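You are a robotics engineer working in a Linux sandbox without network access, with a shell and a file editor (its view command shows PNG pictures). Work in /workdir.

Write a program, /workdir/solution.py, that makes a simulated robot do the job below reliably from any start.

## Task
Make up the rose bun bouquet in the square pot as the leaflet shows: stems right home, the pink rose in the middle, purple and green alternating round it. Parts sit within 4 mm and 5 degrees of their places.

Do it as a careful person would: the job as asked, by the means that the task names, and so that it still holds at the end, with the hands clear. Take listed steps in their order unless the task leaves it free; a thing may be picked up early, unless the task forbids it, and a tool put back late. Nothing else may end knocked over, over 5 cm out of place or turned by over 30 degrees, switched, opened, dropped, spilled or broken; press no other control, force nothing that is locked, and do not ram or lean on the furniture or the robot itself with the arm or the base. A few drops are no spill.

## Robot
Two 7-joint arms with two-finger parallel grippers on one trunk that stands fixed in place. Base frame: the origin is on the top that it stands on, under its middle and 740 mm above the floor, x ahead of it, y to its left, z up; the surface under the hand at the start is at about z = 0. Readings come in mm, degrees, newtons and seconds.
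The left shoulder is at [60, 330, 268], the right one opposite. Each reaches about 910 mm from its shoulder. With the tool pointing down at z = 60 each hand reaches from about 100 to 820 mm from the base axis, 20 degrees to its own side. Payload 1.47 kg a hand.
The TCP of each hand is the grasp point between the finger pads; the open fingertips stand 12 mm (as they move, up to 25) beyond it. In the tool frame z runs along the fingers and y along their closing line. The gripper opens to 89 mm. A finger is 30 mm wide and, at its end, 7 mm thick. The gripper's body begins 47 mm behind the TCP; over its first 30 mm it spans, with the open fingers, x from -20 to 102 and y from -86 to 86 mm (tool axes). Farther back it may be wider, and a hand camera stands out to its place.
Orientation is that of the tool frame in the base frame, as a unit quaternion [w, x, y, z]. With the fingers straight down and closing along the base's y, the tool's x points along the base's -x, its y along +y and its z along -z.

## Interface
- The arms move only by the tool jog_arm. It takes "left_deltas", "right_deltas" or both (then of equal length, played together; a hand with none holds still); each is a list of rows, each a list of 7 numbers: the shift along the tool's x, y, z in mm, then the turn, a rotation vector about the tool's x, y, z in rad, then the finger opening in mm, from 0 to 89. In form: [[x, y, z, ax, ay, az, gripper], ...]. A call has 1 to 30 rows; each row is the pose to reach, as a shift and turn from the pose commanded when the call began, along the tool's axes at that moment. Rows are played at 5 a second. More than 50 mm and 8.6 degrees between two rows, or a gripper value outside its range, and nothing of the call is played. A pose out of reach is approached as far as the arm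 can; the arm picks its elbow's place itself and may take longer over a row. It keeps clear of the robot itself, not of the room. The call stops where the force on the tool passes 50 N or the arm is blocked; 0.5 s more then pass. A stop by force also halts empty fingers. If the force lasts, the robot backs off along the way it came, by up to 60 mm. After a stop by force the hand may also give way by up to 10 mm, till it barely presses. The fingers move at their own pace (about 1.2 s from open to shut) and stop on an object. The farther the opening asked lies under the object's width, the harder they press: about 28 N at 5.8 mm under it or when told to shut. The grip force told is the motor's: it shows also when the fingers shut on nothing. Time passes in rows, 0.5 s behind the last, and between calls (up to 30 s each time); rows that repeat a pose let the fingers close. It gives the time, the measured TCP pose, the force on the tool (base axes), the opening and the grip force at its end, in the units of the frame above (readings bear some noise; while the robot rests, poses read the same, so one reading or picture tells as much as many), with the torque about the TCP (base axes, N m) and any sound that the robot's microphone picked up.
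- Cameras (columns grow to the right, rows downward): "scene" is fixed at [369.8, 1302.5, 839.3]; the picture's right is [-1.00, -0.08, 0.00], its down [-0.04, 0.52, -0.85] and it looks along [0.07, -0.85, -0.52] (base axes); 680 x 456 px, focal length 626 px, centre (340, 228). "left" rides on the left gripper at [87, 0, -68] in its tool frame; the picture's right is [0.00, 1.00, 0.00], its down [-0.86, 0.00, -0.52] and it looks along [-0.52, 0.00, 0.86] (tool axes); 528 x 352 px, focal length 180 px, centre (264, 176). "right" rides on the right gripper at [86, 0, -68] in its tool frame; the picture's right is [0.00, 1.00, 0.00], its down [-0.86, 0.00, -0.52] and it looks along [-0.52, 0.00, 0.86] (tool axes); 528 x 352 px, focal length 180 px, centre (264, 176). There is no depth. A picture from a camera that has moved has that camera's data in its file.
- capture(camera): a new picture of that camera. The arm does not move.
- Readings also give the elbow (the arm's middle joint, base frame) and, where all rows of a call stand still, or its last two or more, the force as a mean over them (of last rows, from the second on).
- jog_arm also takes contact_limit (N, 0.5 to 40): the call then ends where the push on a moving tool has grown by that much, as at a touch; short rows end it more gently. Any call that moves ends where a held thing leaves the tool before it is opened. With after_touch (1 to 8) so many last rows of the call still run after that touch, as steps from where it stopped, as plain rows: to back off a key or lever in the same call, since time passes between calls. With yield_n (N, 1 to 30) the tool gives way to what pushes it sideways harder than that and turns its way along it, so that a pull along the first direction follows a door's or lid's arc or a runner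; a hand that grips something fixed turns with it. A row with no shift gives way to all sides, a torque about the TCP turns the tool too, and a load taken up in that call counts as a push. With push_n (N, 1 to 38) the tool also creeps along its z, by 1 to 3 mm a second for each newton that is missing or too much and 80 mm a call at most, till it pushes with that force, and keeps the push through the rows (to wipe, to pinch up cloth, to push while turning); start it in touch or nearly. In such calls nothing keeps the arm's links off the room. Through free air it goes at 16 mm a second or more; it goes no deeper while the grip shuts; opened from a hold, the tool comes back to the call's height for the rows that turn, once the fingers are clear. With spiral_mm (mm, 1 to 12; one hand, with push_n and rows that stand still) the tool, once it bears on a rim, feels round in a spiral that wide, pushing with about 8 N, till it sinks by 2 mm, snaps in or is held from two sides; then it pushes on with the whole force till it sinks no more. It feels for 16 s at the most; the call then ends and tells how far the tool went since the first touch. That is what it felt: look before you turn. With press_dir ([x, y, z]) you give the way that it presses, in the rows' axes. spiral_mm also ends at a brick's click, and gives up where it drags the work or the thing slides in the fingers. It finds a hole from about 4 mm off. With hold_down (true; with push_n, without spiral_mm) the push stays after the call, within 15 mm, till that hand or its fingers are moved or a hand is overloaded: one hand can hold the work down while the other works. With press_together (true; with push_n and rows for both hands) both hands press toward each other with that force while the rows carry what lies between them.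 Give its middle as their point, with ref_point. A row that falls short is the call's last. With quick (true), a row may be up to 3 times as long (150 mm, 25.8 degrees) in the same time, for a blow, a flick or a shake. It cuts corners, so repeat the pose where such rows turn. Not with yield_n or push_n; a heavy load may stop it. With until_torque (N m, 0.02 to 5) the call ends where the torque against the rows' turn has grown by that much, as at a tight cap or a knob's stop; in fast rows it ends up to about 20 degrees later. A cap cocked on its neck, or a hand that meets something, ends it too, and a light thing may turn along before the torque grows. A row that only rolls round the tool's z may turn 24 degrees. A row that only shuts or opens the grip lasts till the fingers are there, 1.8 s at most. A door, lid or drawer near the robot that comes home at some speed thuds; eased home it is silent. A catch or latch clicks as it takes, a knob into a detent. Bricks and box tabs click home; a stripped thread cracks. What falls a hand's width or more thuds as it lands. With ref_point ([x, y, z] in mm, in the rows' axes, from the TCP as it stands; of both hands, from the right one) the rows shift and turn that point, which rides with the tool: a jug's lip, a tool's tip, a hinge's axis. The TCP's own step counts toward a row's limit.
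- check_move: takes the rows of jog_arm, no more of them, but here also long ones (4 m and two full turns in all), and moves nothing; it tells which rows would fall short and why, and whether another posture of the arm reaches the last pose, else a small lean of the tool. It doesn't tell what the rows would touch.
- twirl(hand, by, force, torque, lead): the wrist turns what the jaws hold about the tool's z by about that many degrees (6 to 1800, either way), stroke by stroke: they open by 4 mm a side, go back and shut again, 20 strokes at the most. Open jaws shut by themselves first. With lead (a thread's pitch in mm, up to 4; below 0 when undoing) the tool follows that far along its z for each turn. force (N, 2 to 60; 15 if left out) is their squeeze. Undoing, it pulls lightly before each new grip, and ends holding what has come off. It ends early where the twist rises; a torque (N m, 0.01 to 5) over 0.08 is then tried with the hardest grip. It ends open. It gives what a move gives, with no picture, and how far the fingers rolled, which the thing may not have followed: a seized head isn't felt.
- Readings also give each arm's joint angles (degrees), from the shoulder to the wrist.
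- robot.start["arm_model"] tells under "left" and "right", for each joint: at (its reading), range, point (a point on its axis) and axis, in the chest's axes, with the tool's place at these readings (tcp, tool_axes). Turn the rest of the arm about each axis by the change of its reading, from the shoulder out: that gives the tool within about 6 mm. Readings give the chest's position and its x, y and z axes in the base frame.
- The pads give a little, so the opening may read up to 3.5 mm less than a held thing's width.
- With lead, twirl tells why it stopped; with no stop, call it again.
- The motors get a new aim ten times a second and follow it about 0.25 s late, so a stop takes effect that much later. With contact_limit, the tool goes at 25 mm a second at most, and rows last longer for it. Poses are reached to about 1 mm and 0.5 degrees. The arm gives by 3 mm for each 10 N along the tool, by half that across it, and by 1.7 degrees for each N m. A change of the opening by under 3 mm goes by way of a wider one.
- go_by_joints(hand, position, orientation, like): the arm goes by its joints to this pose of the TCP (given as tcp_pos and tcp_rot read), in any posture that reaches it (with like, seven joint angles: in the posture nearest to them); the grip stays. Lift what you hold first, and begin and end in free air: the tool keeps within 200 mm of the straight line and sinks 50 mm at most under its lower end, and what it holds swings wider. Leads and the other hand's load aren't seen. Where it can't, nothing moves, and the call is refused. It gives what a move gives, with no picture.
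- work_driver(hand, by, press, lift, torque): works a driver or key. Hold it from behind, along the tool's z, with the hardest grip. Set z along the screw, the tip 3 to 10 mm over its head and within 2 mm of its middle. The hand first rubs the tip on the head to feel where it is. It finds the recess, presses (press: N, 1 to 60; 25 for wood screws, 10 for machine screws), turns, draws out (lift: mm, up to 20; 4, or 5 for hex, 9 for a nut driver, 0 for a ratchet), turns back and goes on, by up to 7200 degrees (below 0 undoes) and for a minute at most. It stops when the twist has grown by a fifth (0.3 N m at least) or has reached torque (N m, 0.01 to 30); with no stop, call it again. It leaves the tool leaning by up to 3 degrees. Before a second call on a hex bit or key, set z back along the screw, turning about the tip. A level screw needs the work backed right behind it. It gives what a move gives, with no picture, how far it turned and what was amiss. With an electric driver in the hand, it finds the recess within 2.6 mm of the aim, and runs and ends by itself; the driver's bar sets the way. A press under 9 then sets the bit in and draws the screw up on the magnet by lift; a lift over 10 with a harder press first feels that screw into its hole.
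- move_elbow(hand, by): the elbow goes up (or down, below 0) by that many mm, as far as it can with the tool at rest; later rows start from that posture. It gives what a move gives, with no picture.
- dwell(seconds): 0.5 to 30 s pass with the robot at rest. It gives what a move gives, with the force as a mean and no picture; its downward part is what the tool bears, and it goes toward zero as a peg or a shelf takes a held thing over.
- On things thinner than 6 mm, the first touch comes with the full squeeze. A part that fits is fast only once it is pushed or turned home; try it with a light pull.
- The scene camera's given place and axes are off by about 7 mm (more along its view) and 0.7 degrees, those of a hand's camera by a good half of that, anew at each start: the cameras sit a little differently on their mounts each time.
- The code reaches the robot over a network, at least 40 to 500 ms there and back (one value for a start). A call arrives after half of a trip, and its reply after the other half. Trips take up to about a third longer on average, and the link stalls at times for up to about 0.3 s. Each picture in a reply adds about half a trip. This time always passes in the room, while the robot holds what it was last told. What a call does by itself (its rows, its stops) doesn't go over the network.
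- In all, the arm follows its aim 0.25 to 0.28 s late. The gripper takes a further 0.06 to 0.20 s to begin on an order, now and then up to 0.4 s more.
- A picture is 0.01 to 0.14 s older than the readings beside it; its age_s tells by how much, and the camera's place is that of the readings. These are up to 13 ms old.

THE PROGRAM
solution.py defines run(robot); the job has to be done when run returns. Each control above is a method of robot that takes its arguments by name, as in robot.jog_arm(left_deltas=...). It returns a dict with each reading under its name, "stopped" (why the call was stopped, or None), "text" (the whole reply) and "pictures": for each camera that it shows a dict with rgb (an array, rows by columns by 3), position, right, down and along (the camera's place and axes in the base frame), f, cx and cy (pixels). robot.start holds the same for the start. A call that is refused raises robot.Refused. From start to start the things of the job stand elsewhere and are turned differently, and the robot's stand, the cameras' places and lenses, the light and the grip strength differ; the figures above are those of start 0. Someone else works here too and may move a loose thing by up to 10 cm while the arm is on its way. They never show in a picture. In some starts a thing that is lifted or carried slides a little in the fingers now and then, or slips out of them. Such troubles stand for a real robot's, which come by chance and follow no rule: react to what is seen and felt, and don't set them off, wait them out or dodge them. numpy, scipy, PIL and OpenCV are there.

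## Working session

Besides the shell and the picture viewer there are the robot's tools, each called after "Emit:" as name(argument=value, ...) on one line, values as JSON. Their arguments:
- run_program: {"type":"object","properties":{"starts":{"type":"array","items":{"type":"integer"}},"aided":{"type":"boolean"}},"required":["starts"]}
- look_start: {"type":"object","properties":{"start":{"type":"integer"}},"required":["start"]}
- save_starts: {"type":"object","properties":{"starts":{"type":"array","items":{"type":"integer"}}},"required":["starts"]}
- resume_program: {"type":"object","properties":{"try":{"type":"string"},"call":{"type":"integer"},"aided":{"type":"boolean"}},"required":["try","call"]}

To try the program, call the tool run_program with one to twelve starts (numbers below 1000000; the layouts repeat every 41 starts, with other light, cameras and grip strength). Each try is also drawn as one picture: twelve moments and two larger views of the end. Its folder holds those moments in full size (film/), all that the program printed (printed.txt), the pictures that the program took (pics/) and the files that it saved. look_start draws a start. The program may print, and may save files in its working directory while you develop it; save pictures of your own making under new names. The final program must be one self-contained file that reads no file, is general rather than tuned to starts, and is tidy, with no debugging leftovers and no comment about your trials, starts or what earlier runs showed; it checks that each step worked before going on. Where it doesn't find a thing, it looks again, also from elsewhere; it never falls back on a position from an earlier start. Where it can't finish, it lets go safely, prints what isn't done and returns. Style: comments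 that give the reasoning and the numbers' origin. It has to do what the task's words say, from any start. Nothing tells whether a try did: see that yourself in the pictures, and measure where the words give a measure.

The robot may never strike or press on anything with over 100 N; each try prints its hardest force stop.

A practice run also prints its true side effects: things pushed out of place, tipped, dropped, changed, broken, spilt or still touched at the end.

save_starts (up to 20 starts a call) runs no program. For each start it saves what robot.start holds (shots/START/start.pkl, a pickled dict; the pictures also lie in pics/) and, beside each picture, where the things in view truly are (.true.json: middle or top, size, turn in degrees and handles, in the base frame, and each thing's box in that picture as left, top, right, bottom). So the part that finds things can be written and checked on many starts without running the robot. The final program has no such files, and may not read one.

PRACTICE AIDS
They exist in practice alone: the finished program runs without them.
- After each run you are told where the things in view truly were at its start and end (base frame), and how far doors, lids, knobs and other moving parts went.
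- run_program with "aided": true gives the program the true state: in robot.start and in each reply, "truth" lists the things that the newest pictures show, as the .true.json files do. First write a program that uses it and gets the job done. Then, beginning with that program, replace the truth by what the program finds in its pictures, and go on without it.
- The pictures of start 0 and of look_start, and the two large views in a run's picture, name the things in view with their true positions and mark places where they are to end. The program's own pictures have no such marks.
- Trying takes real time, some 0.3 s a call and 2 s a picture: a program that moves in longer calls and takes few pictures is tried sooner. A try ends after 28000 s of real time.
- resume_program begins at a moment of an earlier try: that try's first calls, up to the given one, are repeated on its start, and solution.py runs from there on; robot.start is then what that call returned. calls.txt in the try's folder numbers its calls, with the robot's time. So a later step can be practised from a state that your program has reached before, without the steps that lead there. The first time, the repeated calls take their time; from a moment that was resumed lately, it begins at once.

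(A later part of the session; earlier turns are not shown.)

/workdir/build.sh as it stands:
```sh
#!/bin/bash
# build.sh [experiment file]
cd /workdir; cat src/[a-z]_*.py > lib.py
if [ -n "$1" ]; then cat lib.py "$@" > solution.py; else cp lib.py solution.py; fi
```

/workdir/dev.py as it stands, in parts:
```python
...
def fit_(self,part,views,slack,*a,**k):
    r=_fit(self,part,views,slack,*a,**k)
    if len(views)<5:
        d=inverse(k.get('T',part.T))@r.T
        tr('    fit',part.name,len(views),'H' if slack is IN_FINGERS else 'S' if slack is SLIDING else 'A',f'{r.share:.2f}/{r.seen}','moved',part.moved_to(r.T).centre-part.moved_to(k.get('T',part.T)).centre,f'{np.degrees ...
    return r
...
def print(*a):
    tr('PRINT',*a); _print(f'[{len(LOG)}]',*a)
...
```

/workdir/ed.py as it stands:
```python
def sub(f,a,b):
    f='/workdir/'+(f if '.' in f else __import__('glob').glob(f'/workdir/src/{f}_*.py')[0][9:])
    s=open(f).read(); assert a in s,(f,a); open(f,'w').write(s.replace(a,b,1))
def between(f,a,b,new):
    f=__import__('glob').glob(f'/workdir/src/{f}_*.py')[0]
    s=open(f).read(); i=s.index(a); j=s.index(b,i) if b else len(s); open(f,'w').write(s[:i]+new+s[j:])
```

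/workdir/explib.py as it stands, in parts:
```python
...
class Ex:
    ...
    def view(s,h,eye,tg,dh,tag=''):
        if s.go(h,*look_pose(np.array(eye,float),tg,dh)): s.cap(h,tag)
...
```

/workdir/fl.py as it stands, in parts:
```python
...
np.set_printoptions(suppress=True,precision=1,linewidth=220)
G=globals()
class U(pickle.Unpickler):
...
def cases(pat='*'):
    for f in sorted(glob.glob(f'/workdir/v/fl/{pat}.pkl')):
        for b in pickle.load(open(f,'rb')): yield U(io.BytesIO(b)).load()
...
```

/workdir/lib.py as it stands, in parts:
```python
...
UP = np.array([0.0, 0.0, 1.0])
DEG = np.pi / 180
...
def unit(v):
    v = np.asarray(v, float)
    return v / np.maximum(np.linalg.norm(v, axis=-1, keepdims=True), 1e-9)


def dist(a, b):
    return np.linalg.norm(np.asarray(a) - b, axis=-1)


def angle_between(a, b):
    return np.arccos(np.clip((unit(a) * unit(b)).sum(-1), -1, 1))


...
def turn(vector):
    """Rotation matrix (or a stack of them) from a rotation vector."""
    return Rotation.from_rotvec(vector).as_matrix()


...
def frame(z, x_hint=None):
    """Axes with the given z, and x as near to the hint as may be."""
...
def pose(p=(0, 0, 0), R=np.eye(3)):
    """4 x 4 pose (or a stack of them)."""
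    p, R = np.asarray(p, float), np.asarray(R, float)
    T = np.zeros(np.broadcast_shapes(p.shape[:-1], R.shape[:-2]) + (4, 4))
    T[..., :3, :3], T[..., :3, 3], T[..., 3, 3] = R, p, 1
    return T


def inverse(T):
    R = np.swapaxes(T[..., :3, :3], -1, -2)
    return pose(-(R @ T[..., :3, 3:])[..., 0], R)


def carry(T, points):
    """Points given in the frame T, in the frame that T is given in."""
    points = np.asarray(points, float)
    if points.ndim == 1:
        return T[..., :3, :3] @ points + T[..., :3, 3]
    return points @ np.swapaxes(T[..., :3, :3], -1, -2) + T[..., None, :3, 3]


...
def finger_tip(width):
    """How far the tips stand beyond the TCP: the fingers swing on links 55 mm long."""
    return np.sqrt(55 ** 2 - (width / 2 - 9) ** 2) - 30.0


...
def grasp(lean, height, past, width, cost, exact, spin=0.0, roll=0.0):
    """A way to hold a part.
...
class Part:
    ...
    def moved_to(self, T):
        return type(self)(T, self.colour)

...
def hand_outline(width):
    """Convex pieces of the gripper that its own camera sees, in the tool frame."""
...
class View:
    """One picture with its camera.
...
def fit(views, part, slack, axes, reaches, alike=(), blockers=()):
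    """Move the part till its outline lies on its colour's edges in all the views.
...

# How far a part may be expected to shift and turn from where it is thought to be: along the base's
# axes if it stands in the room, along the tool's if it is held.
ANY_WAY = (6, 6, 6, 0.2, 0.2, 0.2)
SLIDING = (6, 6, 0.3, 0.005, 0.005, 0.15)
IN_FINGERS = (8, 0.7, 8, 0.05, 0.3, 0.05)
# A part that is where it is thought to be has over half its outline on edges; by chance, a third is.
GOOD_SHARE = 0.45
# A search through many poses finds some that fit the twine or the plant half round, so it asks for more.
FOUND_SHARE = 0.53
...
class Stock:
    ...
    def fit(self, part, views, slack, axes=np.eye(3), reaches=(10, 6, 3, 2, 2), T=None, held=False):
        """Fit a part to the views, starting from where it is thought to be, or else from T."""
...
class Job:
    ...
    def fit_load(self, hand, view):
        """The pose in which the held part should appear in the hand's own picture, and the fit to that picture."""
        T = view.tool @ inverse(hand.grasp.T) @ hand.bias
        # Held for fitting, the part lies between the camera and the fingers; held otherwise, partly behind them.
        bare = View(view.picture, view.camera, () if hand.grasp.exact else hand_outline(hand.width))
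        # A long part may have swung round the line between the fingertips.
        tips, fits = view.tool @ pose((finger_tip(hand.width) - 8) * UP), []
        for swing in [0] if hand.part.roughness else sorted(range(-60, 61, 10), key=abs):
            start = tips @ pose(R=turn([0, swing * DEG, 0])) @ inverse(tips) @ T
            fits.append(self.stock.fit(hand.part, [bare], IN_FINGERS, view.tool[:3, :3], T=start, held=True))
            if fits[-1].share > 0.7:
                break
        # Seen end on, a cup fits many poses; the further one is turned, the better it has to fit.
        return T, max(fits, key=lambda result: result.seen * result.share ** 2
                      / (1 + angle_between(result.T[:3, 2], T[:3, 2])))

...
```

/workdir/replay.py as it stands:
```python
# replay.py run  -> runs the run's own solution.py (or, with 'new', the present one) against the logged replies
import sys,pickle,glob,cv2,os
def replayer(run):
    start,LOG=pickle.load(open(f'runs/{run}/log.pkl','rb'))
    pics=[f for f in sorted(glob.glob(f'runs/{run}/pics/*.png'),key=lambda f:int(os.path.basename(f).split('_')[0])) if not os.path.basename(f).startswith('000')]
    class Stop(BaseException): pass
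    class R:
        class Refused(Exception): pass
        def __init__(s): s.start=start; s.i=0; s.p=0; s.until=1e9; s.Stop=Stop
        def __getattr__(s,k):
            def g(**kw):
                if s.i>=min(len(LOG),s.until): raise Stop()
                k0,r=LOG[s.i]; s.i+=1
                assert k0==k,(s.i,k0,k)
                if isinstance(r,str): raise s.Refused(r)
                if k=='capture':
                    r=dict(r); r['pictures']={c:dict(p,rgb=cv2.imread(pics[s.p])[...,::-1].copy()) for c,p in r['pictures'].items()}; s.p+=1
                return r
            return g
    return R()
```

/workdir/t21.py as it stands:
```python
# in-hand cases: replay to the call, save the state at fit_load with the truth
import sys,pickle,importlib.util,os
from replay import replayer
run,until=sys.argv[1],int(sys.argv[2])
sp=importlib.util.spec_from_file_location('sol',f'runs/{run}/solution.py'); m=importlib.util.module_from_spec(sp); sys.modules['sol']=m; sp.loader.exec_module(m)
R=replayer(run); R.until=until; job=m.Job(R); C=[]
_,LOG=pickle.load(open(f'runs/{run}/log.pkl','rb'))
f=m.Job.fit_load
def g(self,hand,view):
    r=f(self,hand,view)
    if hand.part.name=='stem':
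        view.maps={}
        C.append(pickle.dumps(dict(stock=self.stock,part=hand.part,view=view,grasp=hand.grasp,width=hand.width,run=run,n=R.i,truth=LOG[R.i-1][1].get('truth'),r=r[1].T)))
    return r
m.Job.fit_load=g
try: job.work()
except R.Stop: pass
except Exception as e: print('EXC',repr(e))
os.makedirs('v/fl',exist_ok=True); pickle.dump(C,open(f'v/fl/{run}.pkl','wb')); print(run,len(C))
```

```bash
cd /workdir && sed -i "s/^m.Job.fit_load=g/m.Job.fit_load=g\nPK=[0]; th=m.Job.take_hold\ndef th_(self,part,stroke):\n    if 'rose' in part.name: raise R.Stop()\n    PK[0]+=1; return th(self,part,stroke)\nm.Job.take_hold=th_/; s/run=run,n=R.i,/run=run,n=R.i,pk=PK[0],/" t21.py && rm -f v/fl/*.pkl && export OMP_NUM_THREADS=1 OPENBLAS_NUM_THREADS=1 && (for r in 025_start62 025_start64 025_start65 025_start69 025_start70 024_start51 024_start53 024_start56 024_start60 024_start52 022_start50 023_start48 025_start44 022_start66 022_start22 024_start58; do echo $r; done | timeout 570 xargs -P2 -I{} python t21.py {} 420)
```

```text
025_start62 16
[0] Setback: the stem is not in its place.
025_start64 18
025_start69 12
025_start65 15
025_start70 14
024_start51 16
024_start53 14
024_start56 18
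024_start60 16
[0] Setback: the left arm was stopped: stopped (left hand): the held thing left the tool; the commanded pose is now the measured one.
[0] Setback: the left hand has lost its load.
[0] Setback: the left arm was stopped: stopped (left hand): the held thing left the tool; the commanded pose is now the measured one.
[0] Setback: the left hand has lost its load.
022_start50 18
[0] Setback: the stem is not where it was.
[0] Setback: the right hand fell short (stopped in row 15 (right hand): the force on the tool changed by as much as was asked; the commanded pose now lies on the row's line, as far along as the tool got).
[0] Setback: the left hand fell short (stopped in row 15 (left hand): the force on the tool changed by as much as was asked; the commanded pose now lies on the row's line, as far along as the tool got).
024_start52 11
[0] Setback: the pot is not where it was.
[0] Setback: the stem has slipped.
[0] Setback: the left hand has lost its load.
023_start48 15
[0] Setback: the pot has shifted.
[0] Setback: the pot is not where it was.
[0] Setback: there is no way to get a stem into its place.
[0] Setback: there is no way to get a stem into its place.
[0] Setback: there is no way to get a stem into its place.
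[0] Setback: there is no way to get a stem into its place.
[0] Setback: there is no way to get a stem into its place.
[0] Setback: there is no way to get a stem into its place.
[0] Setback: there is no way to get a stem into its place.
[0] Setback: there is no way to get a stem into its place.
[0] Setback: there is no way to get a stem into its place.
025_start44 11
```

```bash
cd /workdir && pkill -f t21.py; ls v/fl; cat > t36.py <<'E'
from fl import *
import copy
C=[c for c in cases() if c['grasp'].exact and c['truth']]
def truth(c,T):
    ts=[t for t in c['truth'] if 'cupped' in t['name']]
    return np.array(min(ts,key=lambda t:dist(t['centre'],carry(T,57.5*UP)))['centre'])
def variant(mask,ss,rule):
    out=[];key=None
    for c in C:
        v=c['view']; part=c['part']; st=c['stock']
        if (c['run'],c['pk'])!=key: key=(c['run'],c['pk']); g=c['grasp'].T
        T=v.tool@inverse(g)
        bare=View(v.picture,v.camera,hand_outline(c['width']) if mask else ())
        sight=unit(carry(T,part.middle*UP)-v.eye)
        axes=frame(sight,v.tool[:3,2])
        tips, fits = v.tool @ pose((finger_tip(c['width']) - 8) * UP), []
        for swing in sorted(range(-60, 61, 10), key=abs):
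            start = tips @ pose(R=turn([0, swing * DEG, 0])) @ inverse(tips) @ T
            fits.append(st.fit(part, [bare], (8,.7,ss,.05,.3,.05), axes, T=start, held=True))
            if fits[-1].share > 0.7: break
        r=max(fits, key=lambda result: result.seen * result.share ** 2/ (1 + angle_between(result.T[:3, 2], T[:3, 2])))
        a,b=carry(r.T,part.marks),carry(T,part.marks); d=a-b; s=unit(b-v.eye)
        perp=dist(d,(d*s).sum(1,keepdims=True)*s).max()
        if r.share>=GOOD_SHARE and perp>rule: g=inverse(r.T)@v.tool
        T2=v.tool@inverse(g); e=(carry(T2,57.5*UP)-truth(c,T2)); across=dist(e,e@T2[:3,2]*T2[:3,2])
        out.append((across,perp,r.share,c['run'],c['n'],e@v.tool[:3,:3]))
    return out
if __name__=='__main__':
  for mask,ss,rule in [(0,8,0),(0,8,2),(0,8,3),(1,8,0),(1,2,0),(1,1,0),(0,1,0),(0,.5,0),(0,.3,0),(1,.5,0),(0,.5,2),(1,1,2)]:
    o=variant(mask,ss,rule); a=np.array([x[0] for x in o if x[2]>.3])
    print(mask,ss,rule,len(a),'across',np.percentile(a,[50,75,90,97,100]).round(2).tolist(),'>2.5:',(a>2.5).sum(),'share',np.percentile([x[2] for x in o if x[2]>.3],[0,10,50]).round(2).tolist(),flush=True)
E
timeout 570 python t36.py
```

```text
022_start50.pkl
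023_start48.pkl
024_start51.pkl
024_start52.pkl
024_start53.pkl
024_start56.pkl
024_start60.pkl
025_start44.pkl
025_start62.pkl
025_start64.pkl
025_start65.pkl
025_start69.pkl
025_start70.pklTraceback (most recent call last):
  File "/workdir/t36.py", line 3, in <module>
    C=[c for c in cases() if c['grasp'].exact and c['truth']]
                  ~~~~~^^
  File "/workdir/fl.py", line 9, in cases
    for b in pickle.load(open(f,'rb')): yield U(io.BytesIO(b)).load()
                                              ~~~~~~~~~~~~~~~~~~~~~^^
TypeError: Grasp.__new__() missing 1 required positional argument: 'exact'
```

```bash
cd /workdir && grep -n "^Grasp" runs/022_start50/solution.py runs/023_start48/solution.py; sed -i "s/^G=globals()/G=globals(); Grasp.__new__.__defaults__=(None,)/" fl.py && sed -i "s/if c\['grasp'\].exact and/if (c['grasp'].exact or (c['grasp'].exact is None and c['grasp'].width>50 and 0<=np.degrees(np.arctan2(-c['grasp'].T[2,0],-c['grasp'].T[2,2]))<66)) and/" t36.py && timeout 570 python t36.py
```

```text
runs/022_start50/solution.py:265:Grasp = namedtuple("Grasp", "T width cost exact")
runs/023_start48/solution.py:265:Grasp = namedtuple("Grasp", "T width past cost exact")
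0 8 0 157 across [0.97, 1.59, 2.65, 5.72, 7.1] >2.5: 17 share [0.69, 0.82, 0.91]
0 8 2 157 across [0.75, 1.11, 1.76, 5.76, 7.05] >2.5: 14 share [0.69, 0.82, 0.92]
0 8 3 157 across [0.79, 1.29, 1.87, 5.4, 6.0] >2.5: 13 share [0.69, 0.82, 0.91]
1 8 0 157 across [1.01, 2.0, 3.77, 6.53, 7.91] >2.5: 30 share [0.76, 0.87, 0.96]
1 2 0 157 across [0.88, 1.48, 2.23, 3.53, 3.84] >2.5: 12 share [0.76, 0.87, 0.96]
1 1 0 157 across [0.67, 0.97, 1.45, 2.12, 3.07] >2.5: 2 share [0.77, 0.86, 0.96]
0 1 0 157 across [0.67, 1.02, 1.56, 2.07, 3.18] >2.5: 1 share [0.7, 0.81, 0.91]
0 0.5 0 157 across [0.67, 0.99, 1.33, 2.4, 4.66] >2.5: 3 share [0.67, 0.81, 0.91]
0 0.3 0 157 across [0.68, 1.01, 1.33, 2.35, 6.04] >2.5: 3 share [0.68, 0.8, 0.91]
1 0.5 0 157 across [0.66, 0.96, 1.26, 2.44, 5.5] >2.5: 5 share [0.75, 0.86, 0.96]
0 0.5 2 157 across [0.72, 0.95, 1.4, 2.45, 7.11] >2.5: 3 share [0.68, 0.8, 0.91]
1 1 2 157 across [0.69, 0.93, 1.34, 2.06, 2.8] >2.5: 2 share [0.78, 0.86, 0.96]
```

```bash
cd /workdir && python t35.py holder | cut -c1-200 | tail -22; python t35.py rose | cut -c1-200 | tail -6; python - <<'E'
from t36 import *
o=variant(0,1,0)
for x in sorted(o,key=lambda x:-x[0])[:8]: print(np.round(x[:3],2).tolist(),x[3:])
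E
```

```text
019_start11 60 0.83 true [ 2.7  2.  88.9] slid [1.2 2.3 3.3] (s 1.3 p 3.3) down [0. 0. 1.] moved s -0.3 p 2.7 rot 6.2 | err s 0.1 p -0.5
019_start25 85 0.84 true [ 3.1  0.8 85.6] slid [2.6 0.4 0.8] (s -1.4 p 2.3) down [ 0. -0.  1.] moved s -1.4 p 1.6 rot 3.9 | err s 0.1 p -0.8
021_start22 252 0.90 true [ 5.5 -0.5 88. ] slid [ 4.4 -0.3  1.8] (s -2.1 p 4.3) down [0. 0. 1.] moved s -1.0 p 4.3 rot 6.8 | err s 0.7 p 0.0
022_start50 85 0.91 true [ 1.2 -5.7 91.2] slid [ 0.9 -6.1  7.1] (s 4.1 p 5.9) down [-0.  0.  1.] moved s 5.2 p 6.2 rot 4.4 | err s -0.3 p 0.4
023_start43 104 0.87 true [23.4  0.8 82.1] slid [-3.   0.7  1.3] (s 3.1 p -1.0) down [ 0.3 -0.   0.9] moved s 0.9 p -0.4 rot 4.0 | err s -0.5 p 0.2
023_start48 121 0.92 true [28.3 -0.3 80.3] slid [ 1.7 -1.5 -1.2] (s -2.1 p 0.2) down [0.3 0.  0.9] moved s -2.2 p 1.2 rot 4.8 | err s -0.4 p 0.2
023_start48 124 0.92 true [33.1  2.5 82.3] slid [4.8 2.7 2. ] (s -2.2 p 4.7) down [0.4 0.  0.9] moved s -2.4 p 4.3 rot 2.4 | err s -0.4 p -0.2
023_start68 72 0.82 true [ 1.8  0.5 85.9] slid [ 3.   0.8 -0.1] (s -2.3 p 1.9) down [-0.  0.  1.] moved s -2.5 p 0.9 rot 4.1 | err s -0.4 p -0.0
179 171 mean [-0.1 -0.2 -0.   0.   0.6  3.5] sd [ 0.6  0.4  0.5  0.4  0.6 12. ]
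[[ 0.4  0.3  0.2  0.2  0.6  0.8]
 [ 1.   0.8  0.9  0.6  1.3 25.8]
 [ 1.3  0.9  1.1  1.1  1.8 26.6]
 [ 1.4  1.   1.2  1.4  2.2 26.7]]
025_start93 375 0.95 true [ 2.1  0.2 15.7] slid [-0.2 -0.3 -0.2] (s -0.0 p -0.3) down [-0.4  0.1  0.9] moved s -0.1 p 0.2 rot 0.2 | err s 3.8 p -0.7
1159 1150 mean [ 1.2 -0.4  0.2 -0.   0.6 -0. ] sd [2.7 1.  1.7 0.5 0.5 1.2]
[[1.8 0.5 0.7 0.1 0.7 0.9]
 [5.2 1.3 2.6 0.7 1.2 1.9]
 [6.3 1.8 4.6 1.2 1.5 2.6]
 [7.6 4.8 6.  1.7 1.8 3.2]]
[3.18, 3.95, 0.86] ('024_start56', 124, array([-2. , -0.4,  2.7]))
[2.22, 0.57, 0.78] ('025_start65', 239, array([-1.1, -0.4,  2.2]))
[2.16, 1.39, 0.79] ('025_start64', 250, array([-1.7, -0.4,  1.3]))
[2.15, 0.63, 0.88] ('025_start65', 218, array([-1.1, -0.7,  1.9]))
[2.12, 0.27, 0.88] ('025_start44', 201, array([-1.5,  0. ,  1.7]))
[2.04, 0.36, 0.92] ('025_start65', 143, array([-1.4,  0.2,  1.8]))
[1.98, 0.26, 0.91] ('024_start60', 237, array([-1.3, -0.6,  1.6]))
[1.91, 1.37, 0.71] ('024_start53', 174, array([-1.4, -0.2,  1.3]))
```

```bash
cd /workdir && cat > e_.py <<'E'
from ed import *
sub('g','''# How far a part may be expected to shift and turn from where it is thought to be: along the base's
# axes if it stands in the room, along the tool's if it is held.
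''','''# How far a part may be expected to shift and turn from where it is thought to be: along the base's
# axes if it stands in the room; if it is held, y is the fingers' closing line and z the line of sight.
''')
sub('g','''IN_FINGERS = (8, 0.7, 8, 0.05, 0.3, 0.05)
''','''IN_FINGERS = (8, 0.7, 8, 0.05, 0.3, 0.05)
# In the shade a stem's cup is as dark as the fingers beside it, so it seems narrower and up to 7 mm further off.
BY_ITS_CUP = (8, 0.7, 1, 0.05, 0.3, 0.05)
''')
sub('m','''        # A long part may have swung round the line between the fingertips.
''','''        slack = BY_ITS_CUP if isinstance(hand.part, Stem) and hand.grasp.exact else IN_FINGERS
        axes = frame(hand.part.moved_to(T).centre - view.eye, view.tool[:3, 2])
        # A long part may have swung round the line between the fingertips.
''')
sub('m','[bare], IN_FINGERS, view.tool[:3, :3], T=start','[bare], slack, axes, T=start')
sub('dev.py',"slack is IN_FINGERS","slack in (IN_FINGERS,BY_ITS_CUP)")
E
python e_.py && ./build.sh dev.py && python -c "import solution" && awk 'length>120' lib.py
```

```text
(no output)
```

Emit:
run_program(starts=[44,64,65,85,48,58,99,50,89,62], aided=true)

```text
start 44: the program ran to its end; ended at 845 s after 427 calls; force stops 0; side effects: none; picture: runs/026_start44/film.png
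truly, at the start (base frame, mm): square gift pot middle [213.0, 239.0, 44.0], turned -127.0 degrees; stem holder middle [213.0, 478.0, 82.0], turned 10.0 degrees; pink steamed rose middle [397.0, 110.0, 29.0], turned -85.0 degrees; cupped stem middle [600.0, 607.0, 15.0], turned 110.0 degrees; purple steamed rose middle [330.0, 186.0, 29.0], turned -18.0 degrees; cupped stem middle [610.0, 391.0, 15.0], turned 54.0 degrees; green steamed rose middle [90.0, 0.0, 21.0], turned 108.0 degrees; cupped stem middle [435.0, 401.0, 66.0], turned -91.0 degrees; purple steamed rose middle [445.0, 199.0, 29.0], turned -78.0 degrees; cupped stem middle [432.0, 318.0, 66.0], turned -91.0 degrees; green steamed rose middle [450.0, 40.0, 29.0], turned 125.0 degrees; leaflet middle [641.0, -4.0, 133.0], turned -98.0 degrees; stem rack middle [436.0, 444.0, 20.0], turned -91.0 degrees; bun board middle [397.0, 110.0, 4.0], turned -85.0 degrees
truly, at the end (base frame, mm): square gift pot middle [237.0, 214.0, 44.0], turned -127.0 degrees; stem holder middle [237.0, 214.0, 128.0], turned -36.0 degrees; pink steamed rose middle [237.0, 213.0, 217.0], turned -62.0 degrees; cupped stem middle [244.0, 173.0, 114.0], turned -171.0 degrees; purple steamed rose middle [305.0, 225.0, 173.0], turned 5.0 degrees; cupped stem middle [279.0, 221.0, 114.0], turned -53.0 degrees; green steamed rose middle [249.0, 147.0, 173.0], turned 97.0 degrees; cupped stem middle [196.0, 208.0, 114.0], turned 89.0 degrees; purple steamed rose middle [170.0, 204.0, 173.0], turned -116.0 degrees; cupped stem middle [232.0, 256.0, 114.0], turned -117.0 degrees; green steamed rose middle [228.0, 282.0, 173.0], turned 144.0 degrees; bun board middle [397.0, 110.0, 4.0], turned -85.0 degrees
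[69] Setback: the pot has shifted.
[427] The bouquet is made up.
cpu 82

start 64: the program ran to its end; ended at 698 s after 391 calls; force stops 0; side effects: none; picture: runs/026_start64/film.png
truly, at the start (base frame, mm): square gift pot middle [368.0, 180.0, 44.0], turned -148.0 degrees; stem holder middle [553.0, 370.0, 82.0], turned 37.0 degrees; pink steamed rose middle [273.0, -52.0, 29.0], turned -141.0 degrees; cupped stem middle [838.0, 120.0, 15.0], turned -33.0 degrees; purple steamed rose middle [301.0, 32.0, 29.0], turned -141.0 degrees; cupped stem middle [672.0, 269.0, 66.0], turned -133.0 degrees; green steamed rose middle [123.0, 44.0, 21.0], turned 49.0 degrees; cupped stem middle [639.0, 40.0, 15.0], turned -40.0 degrees; purple steamed rose middle [360.0, -41.0, 29.0], turned -1.0 degrees; cupped stem middle [498.0, 23.0, 15.0], turned -105.0 degrees; green steamed rose middle [244.0, -136.0, 29.0], turned 69.0 degrees; leaflet middle [399.0, -297.0, 133.0], turned -133.0 degrees; bun board middle [273.0, -52.0, 4.0], turned -141.0 degrees; stem rack middle [643.0, 237.0, 20.0], turned -133.0 degrees
truly, at the end (base frame, mm): square gift pot middle [368.0, 180.0, 44.0], turned -148.0 degrees; stem holder middle [368.0, 179.0, 128.0], turned 31.0 degrees; pink steamed rose middle [367.0, 179.0, 217.0], turned -140.0 degrees; cupped stem middle [378.0, 220.0, 114.0], turned -106.0 degrees; purple steamed rose middle [351.0, 113.0, 173.0], turned -167.0 degrees; cupped stem middle [358.0, 139.0, 114.0], turned -27.0 degrees; green steamed rose middle [435.0, 164.0, 173.0], turned 109.0 degrees; cupped stem middle [327.0, 190.0, 114.0], turned 128.0 degrees; purple steamed rose middle [383.0, 246.0, 173.0], turned 62.0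 degrees; cupped stem middle [409.0, 170.0, 114.0], turned -39.0 degrees; green steamed rose middle [302.0, 196.0, 173.0], turned 6.0 degrees; stem rack middle [643.0, 237.0, 20.0], turned -133.0 degrees
[391] The bouquet is made up.
cpu 80

start 65: the program ran to its end; ended at 678 s after 389 calls; force stops 0; side effects: none; picture: runs/026_start65/film.png
truly, at the start (base frame, mm): square gift pot middle [409.0, 149.0, 44.0], turned -154.0 degrees; stem holder middle [435.0, 395.0, 82.0], turned 124.0 degrees; pink steamed rose middle [248.0, -70.0, 29.0], turned -161.0 degrees; cupped stem middle [768.0, 338.0, 66.0], turned -130.0 degrees; purple steamed rose middle [304.0, -1.0, 29.0], turned -161.0 degrees; cupped stem middle [714.0, 274.0, 66.0], turned -130.0 degrees; green steamed rose middle [162.0, -51.0, 29.0], turned -91.0 degrees; cupped stem middle [659.0, 206.0, 66.0], turned -130.0 degrees; purple steamed rose middle [335.0, -90.0, 29.0], turned -21.0 degrees; cupped stem middle [634.0, 99.0, 15.0], turned 119.0 degrees; green steamed rose middle [193.0, -139.0, 29.0], turned 49.0 degrees; leaflet middle [513.0, -243.0, 133.0], turned -133.0 degrees; bun board middle [248.0, -70.0, 4.0], turned -161.0 degrees; ball of twine middle [225.0, -508.0, 35.0], turned -135.0 degrees
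truly, at the end (base frame, mm): square gift pot middle [409.0, 149.0, 44.0], turned -154.0 degrees; stem holder middle [408.0, 149.0, 128.0], turned -64.0 degrees; pink steamed rose middle [407.0, 149.0, 217.0], turned -125.0 degrees; cupped stem middle [368.0, 163.0, 114.0], turned -28.0 degrees; purple steamed rose middle [387.0, 83.0, 173.0], turned 178.0 degrees; cupped stem middle [422.0, 188.0, 114.0], turned 152.0 degrees; green steamed rose middle [344.0, 173.0, 173.0], turned -69.0 degrees; cupped stem middle [448.0, 135.0, 114.0], turned -29.0 degrees; purple steamed rose middle [430.0, 214.0, 173.0], turned 56.0 degrees; cupped stem middle [395.0, 108.0, 114.0], turned 48.0 degrees; green steamed rose middle [473.0, 126.0, 173.0], turned 97.0 degrees; leaflet middle [513.0, -243.0, 133.0], turned -133.0 degrees
[389] The bouquet is made up.
cpu 82

start 85: the program ran to its end; ended at 710 s after 399 calls; force stops 0; side effects: none; picture: runs/026_start85/film.png
truly, at the start (base frame, mm): square gift pot middle [213.0, 239.0, 44.0], turned -127.0 degrees; stem holder middle [213.0, 478.0, 82.0], turned 10.0 degrees; pink steamed rose middle [397.0, 110.0, 29.0], turned -85.0 degrees; cupped stem middle [600.0, 607.0, 15.0], turned 110.0 degrees; purple steamed rose middle [330.0, 186.0, 29.0], turned -18.0 degrees; cupped stem middle [610.0, 391.0, 15.0], turned 54.0 degrees; green steamed rose middle [90.0, 0.0, 21.0], turned 108.0 degrees; cupped stem middle [435.0, 401.0, 66.0], turned -91.0 degrees; purple steamed rose middle [445.0, 199.0, 29.0], turned -78.0 degrees; cupped stem middle [432.0, 318.0, 66.0], turned -91.0 degrees; green steamed rose middle [450.0, 40.0, 29.0], turned 125.0 degrees; stem rack middle [436.0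, 444.0, 20.0], turned -91.0 degrees; leaflet middle [641.0, -4.0, 133.0], turned -98.0 degrees; bun board middle [397.0, 110.0, 4.0], turned -85.0 degrees
truly, at the end (base frame, mm): square gift pot middle [213.0, 239.0, 44.0], turned -127.0 degrees; stem holder middle [213.0, 240.0, 128.0], turned -37.0 degrees; pink steamed rose middle [215.0, 239.0, 217.0], turned -172.0 degrees; cupped stem middle [255.0, 245.0, 114.0], turned -141.0 degrees; purple steamed rose middle [223.0, 172.0, 173.0], turned 20.0 degrees; cupped stem middle [219.0, 198.0, 114.0], turned 135.0 degrees; green steamed rose middle [281.0, 250.0, 173.0], turned 162.0 degrees; cupped stem middle [207.0, 281.0, 114.0], turned 68.0 degrees; purple steamed rose middle [204.0, 308.0, 173.0], turned -131.0 degrees; cupped stem middle [171.0, 234.0, 114.0], turned -174.0 degrees; green steamed rose middle [146.0, 229.0, 173.0], turned -15.0 degrees; stem rack middle [436.0, 444.0, 20.0], turned -91.0 degrees; bun board middle [397.0, 110.0, 4.0], turned -85.0 degrees
[399] The bouquet is made up.
cpu 79

start 48: the program ran to its end; ended at 1098 s after 545 calls; force stops 0; side effects: none; picture: runs/026_start48/film.png
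truly, at the start (base frame, mm): square gift pot middle [280.0, 323.0, 44.0], turned -80.0 degrees; stem holder middle [163.0, 634.0, 82.0], turned -44.0 degrees; pink steamed rose middle [283.0, 120.0, 29.0], turned -80.0 degrees; cupped stem middle [485.0, 699.0, 15.0], turned -171.0 degrees; purple steamed rose middle [183.0, 144.0, 26.0], turned 37.0 degrees; cupped stem middle [502.0, 502.0, 15.0], turned 128.0 degrees; green steamed rose middle [250.0, 38.0, 29.0], turned -10.0 degrees; cupped stem middle [390.0, 556.0, 35.0], turned 30.0 degrees; purple steamed rose middle [316.0, 202.0, 29.0], turned 60.0 degrees; cupped stem middle [390.0, 399.0, 15.0], turned 165.0 degrees; green steamed rose middle [374.0, 69.0, 29.0], turned 111.0 degrees; leaflet middle [555.0, 43.0, 133.0], turned -99.0 degrees; stem rack middle [330.0, 577.0, 20.0], turned -88.0 degrees; bun board middle [283.0, 120.0, 4.0], turned -80.0 degrees; ball of twine middle [568.0, -250.0, 35.0], turned -90.0 degrees
truly, at the end (base frame, mm): square gift pot middle [280.0, 323.0, 44.0], turned -80.0 degrees; stem holder middle [279.0, 323.0, 128.0], turned -170.0 degrees; pink steamed rose middle [277.0, 323.0, 217.0], turned -40.0 degrees; cupped stem middle [314.0, 299.0, 114.0], turned -144.0 degrees; purple steamed rose middle [317.0, 379.0, 173.0], turned 132.0 degrees; cupped stem middle [254.0, 289.0, 114.0], turned -161.0 degrees; green steamed rose middle [223.0, 363.0, 173.0], turned 84.0 degrees; cupped stem middle [244.0, 347.0, 114.0], turned 130.0 degrees; purple steamed rose middle [238.0, 268.0, 173.0], turned 167.0 degrees; cupped stem middle [303.0, 358.0, 114.0], turned 12.0 degrees; green steamed rose middle [336.0, 284.0, 173.0], turned 145.0 degrees; leaflet middle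 [555.0, 43.0, 133.0], turned -99.0 degrees; ball of twine middle [568.0, -250.0, 35.0], turned -90.0 degrees; bun board middle [283.0, 120.0, 4.0], turned -80.0 degrees
[270] Setback: the left hand fell short (stopped in row 8 (left hand): the held thing left the tool; the commanded pose is now the measured one).
[271] Setback: the left hand has lost its load.
[545] The bouquet is made up.
cpu 129

start 58: the program ran to its end; ended at 894 s after 455 calls; force stops 0; side effects: none; picture: runs/026_start58/film.png
truly, at the start (base frame, mm): square gift pot middle [232.0, 331.0, 44.0], turned -68.0 degrees; stem holder middle [209.0, 585.0, 82.0], turned -91.0 degrees; pink steamed rose middle [211.0, 100.0, 29.0], turned -106.0 degrees; cupped stem middle [452.0, 739.0, 15.0], turned -135.0 degrees; purple steamed rose middle [125.0, 151.0, 26.0], turned 173.0 degrees; cupped stem middle [513.0, 547.0, 17.0], turned 174.0 degrees; green steamed rose middle [156.0, 34.0, 29.0], turned 142.0 degrees; cupped stem middle [512.0, 442.0, 15.0], turned 178.0 degrees; purple steamed rose middle [321.0, 133.0, 26.0], turned 149.0 degrees; cupped stem middle [387.0, 365.0, 15.0], turned -38.0 degrees; green steamed rose middle [236.0, 15.0, 29.0], turned 104.0 degrees; leaflet middle [555.0, 43.0, 133.0], turned -97.0 degrees; stem rack middle [348.0, 570.0, 20.0], turned -90.0 degrees; ball of twine middle [568.0, -250.0, 35.0], turned -90.0 degrees; bun board middle [211.0, 100.0, 4.0], turned -106.0 degrees
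truly, at the end (base frame, mm): square gift pot middle [208.0, 402.0, 44.0], turned -65.0 degrees; stem holder middle [207.0, 402.0, 128.0], turned -65.0 degrees; pink steamed rose middle [206.0, 403.0, 217.0], turned 0.0 degrees; cupped stem middle [247.0, 388.0, 114.0], turned -163.0 degrees; purple steamed rose middle [271.0, 379.0, 173.0], turned 169.0 degrees; cupped stem middle [193.0, 363.0, 114.0], turned -169.0 degrees; green steamed rose middle [230.0, 467.0, 173.0], turned -62.0 degrees; cupped stem middle [167.0, 417.0, 114.0], turned 5.0 degrees; purple steamed rose middle [143.0, 426.0, 173.0], turned -24.0 degrees; cupped stem middle [221.0, 442.0, 114.0], turned 19.0 degrees; green steamed rose middle [185.0, 338.0, 173.0], turned 127.0 degrees; ball of twine middle [568.0, -250.0, 35.0], turned -90.0 degrees; stem rack middle [348.0, 570.0, 20.0], turned -90.0 degrees
[53] Setback: the pot is not where it was.
[455] The bouquet is made up.
cpu 98

start 99: the program ran to its end; ended at 811 s after 473 calls; force stops 0; side effects: none; picture: runs/026_start99/film.png
truly, at the start (base frame, mm): square gift pot middle [232.0, 331.0, 44.0], turned -68.0 degrees; stem holder middle [209.0, 584.0, 82.0], turned -91.0 degrees; pink steamed rose middle [211.0, 100.0, 29.0], turned -106.0 degrees; cupped stem middle [453.0, 738.0, 15.0], turned -135.0 degrees; purple steamed rose middle [125.0, 151.0, 26.0], turned 173.0 degrees; cupped stem middle [513.0, 547.0, 17.0], turned 174.0 degrees; green steamed rose middle [156.0, 34.0, 29.0], turned 142.0 degrees; cupped stem middle [512.0, 442.0, 15.0], turned 178.0 degrees; purple steamed rose middle [321.0, 133.0, 26.0], turned 149.0 degrees; cupped stem middle [387.0, 365.0, 15.0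], turned -38.0 degrees; green steamed rose middle [236.0, 15.0, 29.0], turned 104.0 degrees; leaflet middle [555.0, 42.0, 133.0], turned -97.0 degrees; stem rack middle [348.0, 570.0, 20.0], turned -90.0 degrees; ball of twine middle [568.0, -250.0, 35.0], turned -90.0 degrees; bun board middle [211.0, 100.0, 4.0], turned -106.0 degrees
truly, at the end (base frame, mm): square gift pot middle [267.0, 341.0, 44.0], turned -68.0 degrees; stem holder middle [266.0, 341.0, 128.0], turned -158.0 degrees; pink steamed rose middle [266.0, 340.0, 217.0], turned 156.0 degrees; cupped stem middle [305.0, 324.0, 114.0], turned -145.0 degrees; purple steamed rose middle [240.0, 277.0, 173.0], turned -128.0 degrees; cupped stem middle [250.0, 302.0, 114.0], turned -167.0 degrees; green steamed rose middle [330.0, 314.0, 173.0], turned -149.0 degrees; cupped stem middle [227.0, 357.0, 114.0], turned -16.0 degrees; purple steamed rose middle [293.0, 404.0, 173.0], turned -128.0 degrees; cupped stem middle [283.0, 380.0, 114.0], turned 21.0 degrees; green steamed rose middle [203.0, 368.0, 173.0], turned 150.0 degrees; stem rack middle [354.0, 567.0, 20.0], turned -92.0 degrees; bun board middle [211.0, 100.0, 4.0], turned -106.0 degrees
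[473] The bouquet is made up.
cpu 97

start 50: the program ran to its end; ended at 920 s after 462 calls; force stops 0; side effects: none; picture: runs/026_start50/film.png
truly, at the start (base frame, mm): square gift pot middle [384.0, 242.0, 44.0], turned -43.0 degrees; stem holder middle [297.0, 72.0, 82.0], turned -154.0 degrees; pink steamed rose middle [584.0, 423.0, 29.0], turned 56.0 degrees; cupped stem middle [-32.0, 194.0, 15.0], turned -167.0 degrees; purple steamed rose middle [621.0, 332.0, 29.0], turned 149.0 degrees; cupped stem middle [138.0, 172.0, 66.0], turned 44.0 degrees; green steamed rose middle [677.0, 454.0, 29.0], turned -107.0 degrees; cupped stem middle [200.0, 233.0, 66.0], turned 44.0 degrees; purple steamed rose middle [484.0, 397.0, 29.0], turned 151.0 degrees; cupped stem middle [304.0, 340.0, 15.0], turned -116.0 degrees; green steamed rose middle [588.0, 511.0, 29.0], turned -94.0 degrees; leaflet middle [403.0, 645.0, 133.0], turned 40.0 degrees; stem rack middle [168.0, 203.0, 20.0], turned 44.0 degrees; bun board middle [584.0, 423.0, 4.0], turned 56.0 degrees
truly, at the end (base frame, mm): square gift pot middle [384.0, 242.0, 44.0], turned -43.0 degrees; stem holder middle [384.0, 242.0, 128.0], turned -43.0 degrees; pink steamed rose middle [384.0, 240.0, 217.0], turned 33.0 degrees; cupped stem middle [426.0, 243.0, 114.0], turned -66.0 degrees; purple steamed rose middle [387.0, 173.0, 173.0], turned 118.0 degrees; cupped stem middle [342.0, 240.0, 114.0], turned -54.0 degrees; green steamed rose middle [315.0, 239.0, 173.0], turned -82.0 degrees; cupped stem middle [386.0, 199.0, 114.0], turned -18.0 degrees; purple steamed rose middle [382.0, 310.0, 173.0], turned -177.0 degrees; cupped stem middle [382.0, 284.0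, 114.0], turned -42.0 degrees; green steamed rose middle [453.0, 244.0, 173.0], turned -80.0 degrees; stem rack middle [168.0, 202.0, 20.0], turned 44.0 degrees
[220] Setback: no free way for the right arm.
[230] Setback: the right hand cannot get a look at the stem.
[462] The bouquet is made up.
cpu 258

start 89: the program ran to its end; ended at 967 s after 608 calls; force stops 0; side effects: none; picture: runs/026_start89/film.png
truly, at the start (base frame, mm): square gift pot middle [280.0, 323.0, 44.0], turned -80.0 degrees; pink steamed rose middle [283.0, 120.0, 29.0], turned -80.0 degrees; cupped stem middle [486.0, 698.0, 15.0], turned -171.0 degrees; purple steamed rose middle [183.0, 144.0, 26.0], turned 37.0 degrees; cupped stem middle [502.0, 501.0, 15.0], turned 128.0 degrees; green steamed rose middle [250.0, 38.0, 29.0], turned -10.0 degrees; cupped stem middle [391.0, 556.0, 35.0], turned 30.0 degrees; purple steamed rose middle [317.0, 202.0, 29.0], turned 60.0 degrees; cupped stem middle [390.0, 398.0, 15.0], turned 165.0 degrees; green steamed rose middle [374.0, 69.0, 29.0], turned 111.0 degrees; stem rack middle [330.0, 577.0, 20.0], turned -88.0 degrees; leaflet middle [555.0, 43.0, 133.0], turned -99.0 degrees; bun board middle [283.0, 120.0, 4.0], turned -80.0 degrees
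truly, at the end (base frame, mm): square gift pot middle [280.0, 323.0, 44.0], turned -80.0 degrees; stem holder middle [280.0, 323.0, 128.0], turned 9.0 degrees; pink steamed rose middle [280.0, 324.0, 217.0], turned 6.0 degrees; cupped stem middle [314.0, 299.0, 114.0], turned -118.0 degrees; purple steamed rose middle [320.0, 378.0, 173.0], turned 122.0 degrees; cupped stem middle [255.0, 289.0, 114.0], turned -167.0 degrees; green steamed rose middle [335.0, 284.0, 173.0], turned -10.0 degrees; cupped stem middle [246.0, 348.0, 114.0], turned 128.0 degrees; purple steamed rose middle [241.0, 267.0, 173.0], turned 67.0 degrees; cupped stem middle [304.0, 358.0, 114.0], turned -3.0 degrees; green steamed rose middle [224.0, 363.0, 173.0], turned -84.0 degrees; ball of twine middle [568.0, -250.0, 35.0], turned -90.0 degrees; stem rack middle [330.0, 577.0, 20.0], turned -88.0 degrees; bun board middle [283.0, 120.0, 4.0], turned -80.0 degrees
[55] Setback: the holder is not where it was.
[318] Setback: the green rose has slipped.
[319] Setback: the left hand has lost its load.
[517] Setback: the left hand fell short (stopped in row 8 (left hand): the held thing left the tool; the commanded pose is now the measured one).
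[518] Setback: the left hand has lost its load.
[608] The bouquet is made up.
cpu 117

start 62: the program ran to its end; ended at 638 s after 393 calls; force stops 0; side effects: none; picture: runs/026_start62/film.png
truly, at the start (base frame, mm): square gift pot middle [457.0, 187.0, 44.0], turned -130.0 degrees; stem holder middle [623.0, 421.0, 82.0], turned 20.0 degrees; pink steamed rose middle [354.0, -57.0, 29.0], turned -138.0 degrees; cupped stem middle [827.0, 278.0, 15.0], turned -58.0 degrees; purple steamed rose middle [378.0, 28.0, 29.0], turned -138.0 degrees; cupped stem middle [729.0, 137.0, 15.0], turned -51.0 degrees; green steamed rose middle [151.0, 106.0, 21.0], turned -142.0 degrees; cupped stem middle [618.0, 197.0, 66.0], turned -135.0 degrees; purple steamed rose middle [441.0, -42.0, 29.0], turned 2.0 degrees; cupped stem middle [561.0, 70.0, 15.0], turned -109.0 degrees; green steamed rose middle [329.0, -142.0, 29.0], turned 72.0 degrees; stem rack middle [649.0, 228.0, 20.0], turned -135.0 degrees; leaflet middle [539.0, -217.0, 133.0], turned -134.0 degrees; bun board middle [354.0, -57.0, 4.0], turned -138.0 degrees
truly, at the end (base frame, mm): square gift pot middle [457.0, 187.0, 44.0], turned -130.0 degrees; stem holder middle [457.0, 188.0, 128.0], turned -130.0 degrees; pink steamed rose middle [458.0, 189.0, 217.0], turned -128.0 degrees; cupped stem middle [499.0, 192.0, 114.0], turned -48.0 degrees; purple steamed rose middle [389.0, 181.0, 173.0], turned -85.0 degrees; cupped stem middle [461.0, 146.0, 114.0], turned 146.0 degrees; green steamed rose middle [463.0, 119.0, 173.0], turned -163.0 degrees; cupped stem middle [415.0, 184.0, 114.0], turned -167.0 degrees; purple steamed rose middle [526.0, 195.0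, 173.0], turned 37.0 degrees; cupped stem middle [454.0, 230.0, 114.0], turned -62.0 degrees; green steamed rose middle [453.0, 257.0, 173.0], turned -161.0 degrees; leaflet middle [539.0, -217.0, 133.0], turned -134.0 degrees; stem rack middle [649.0, 228.0, 20.0], turned -135.0 degrees; bun board middle [354.0, -57.0, 4.0], turned -138.0 degrees
[393] The bouquet is made up.
cpu 94
```

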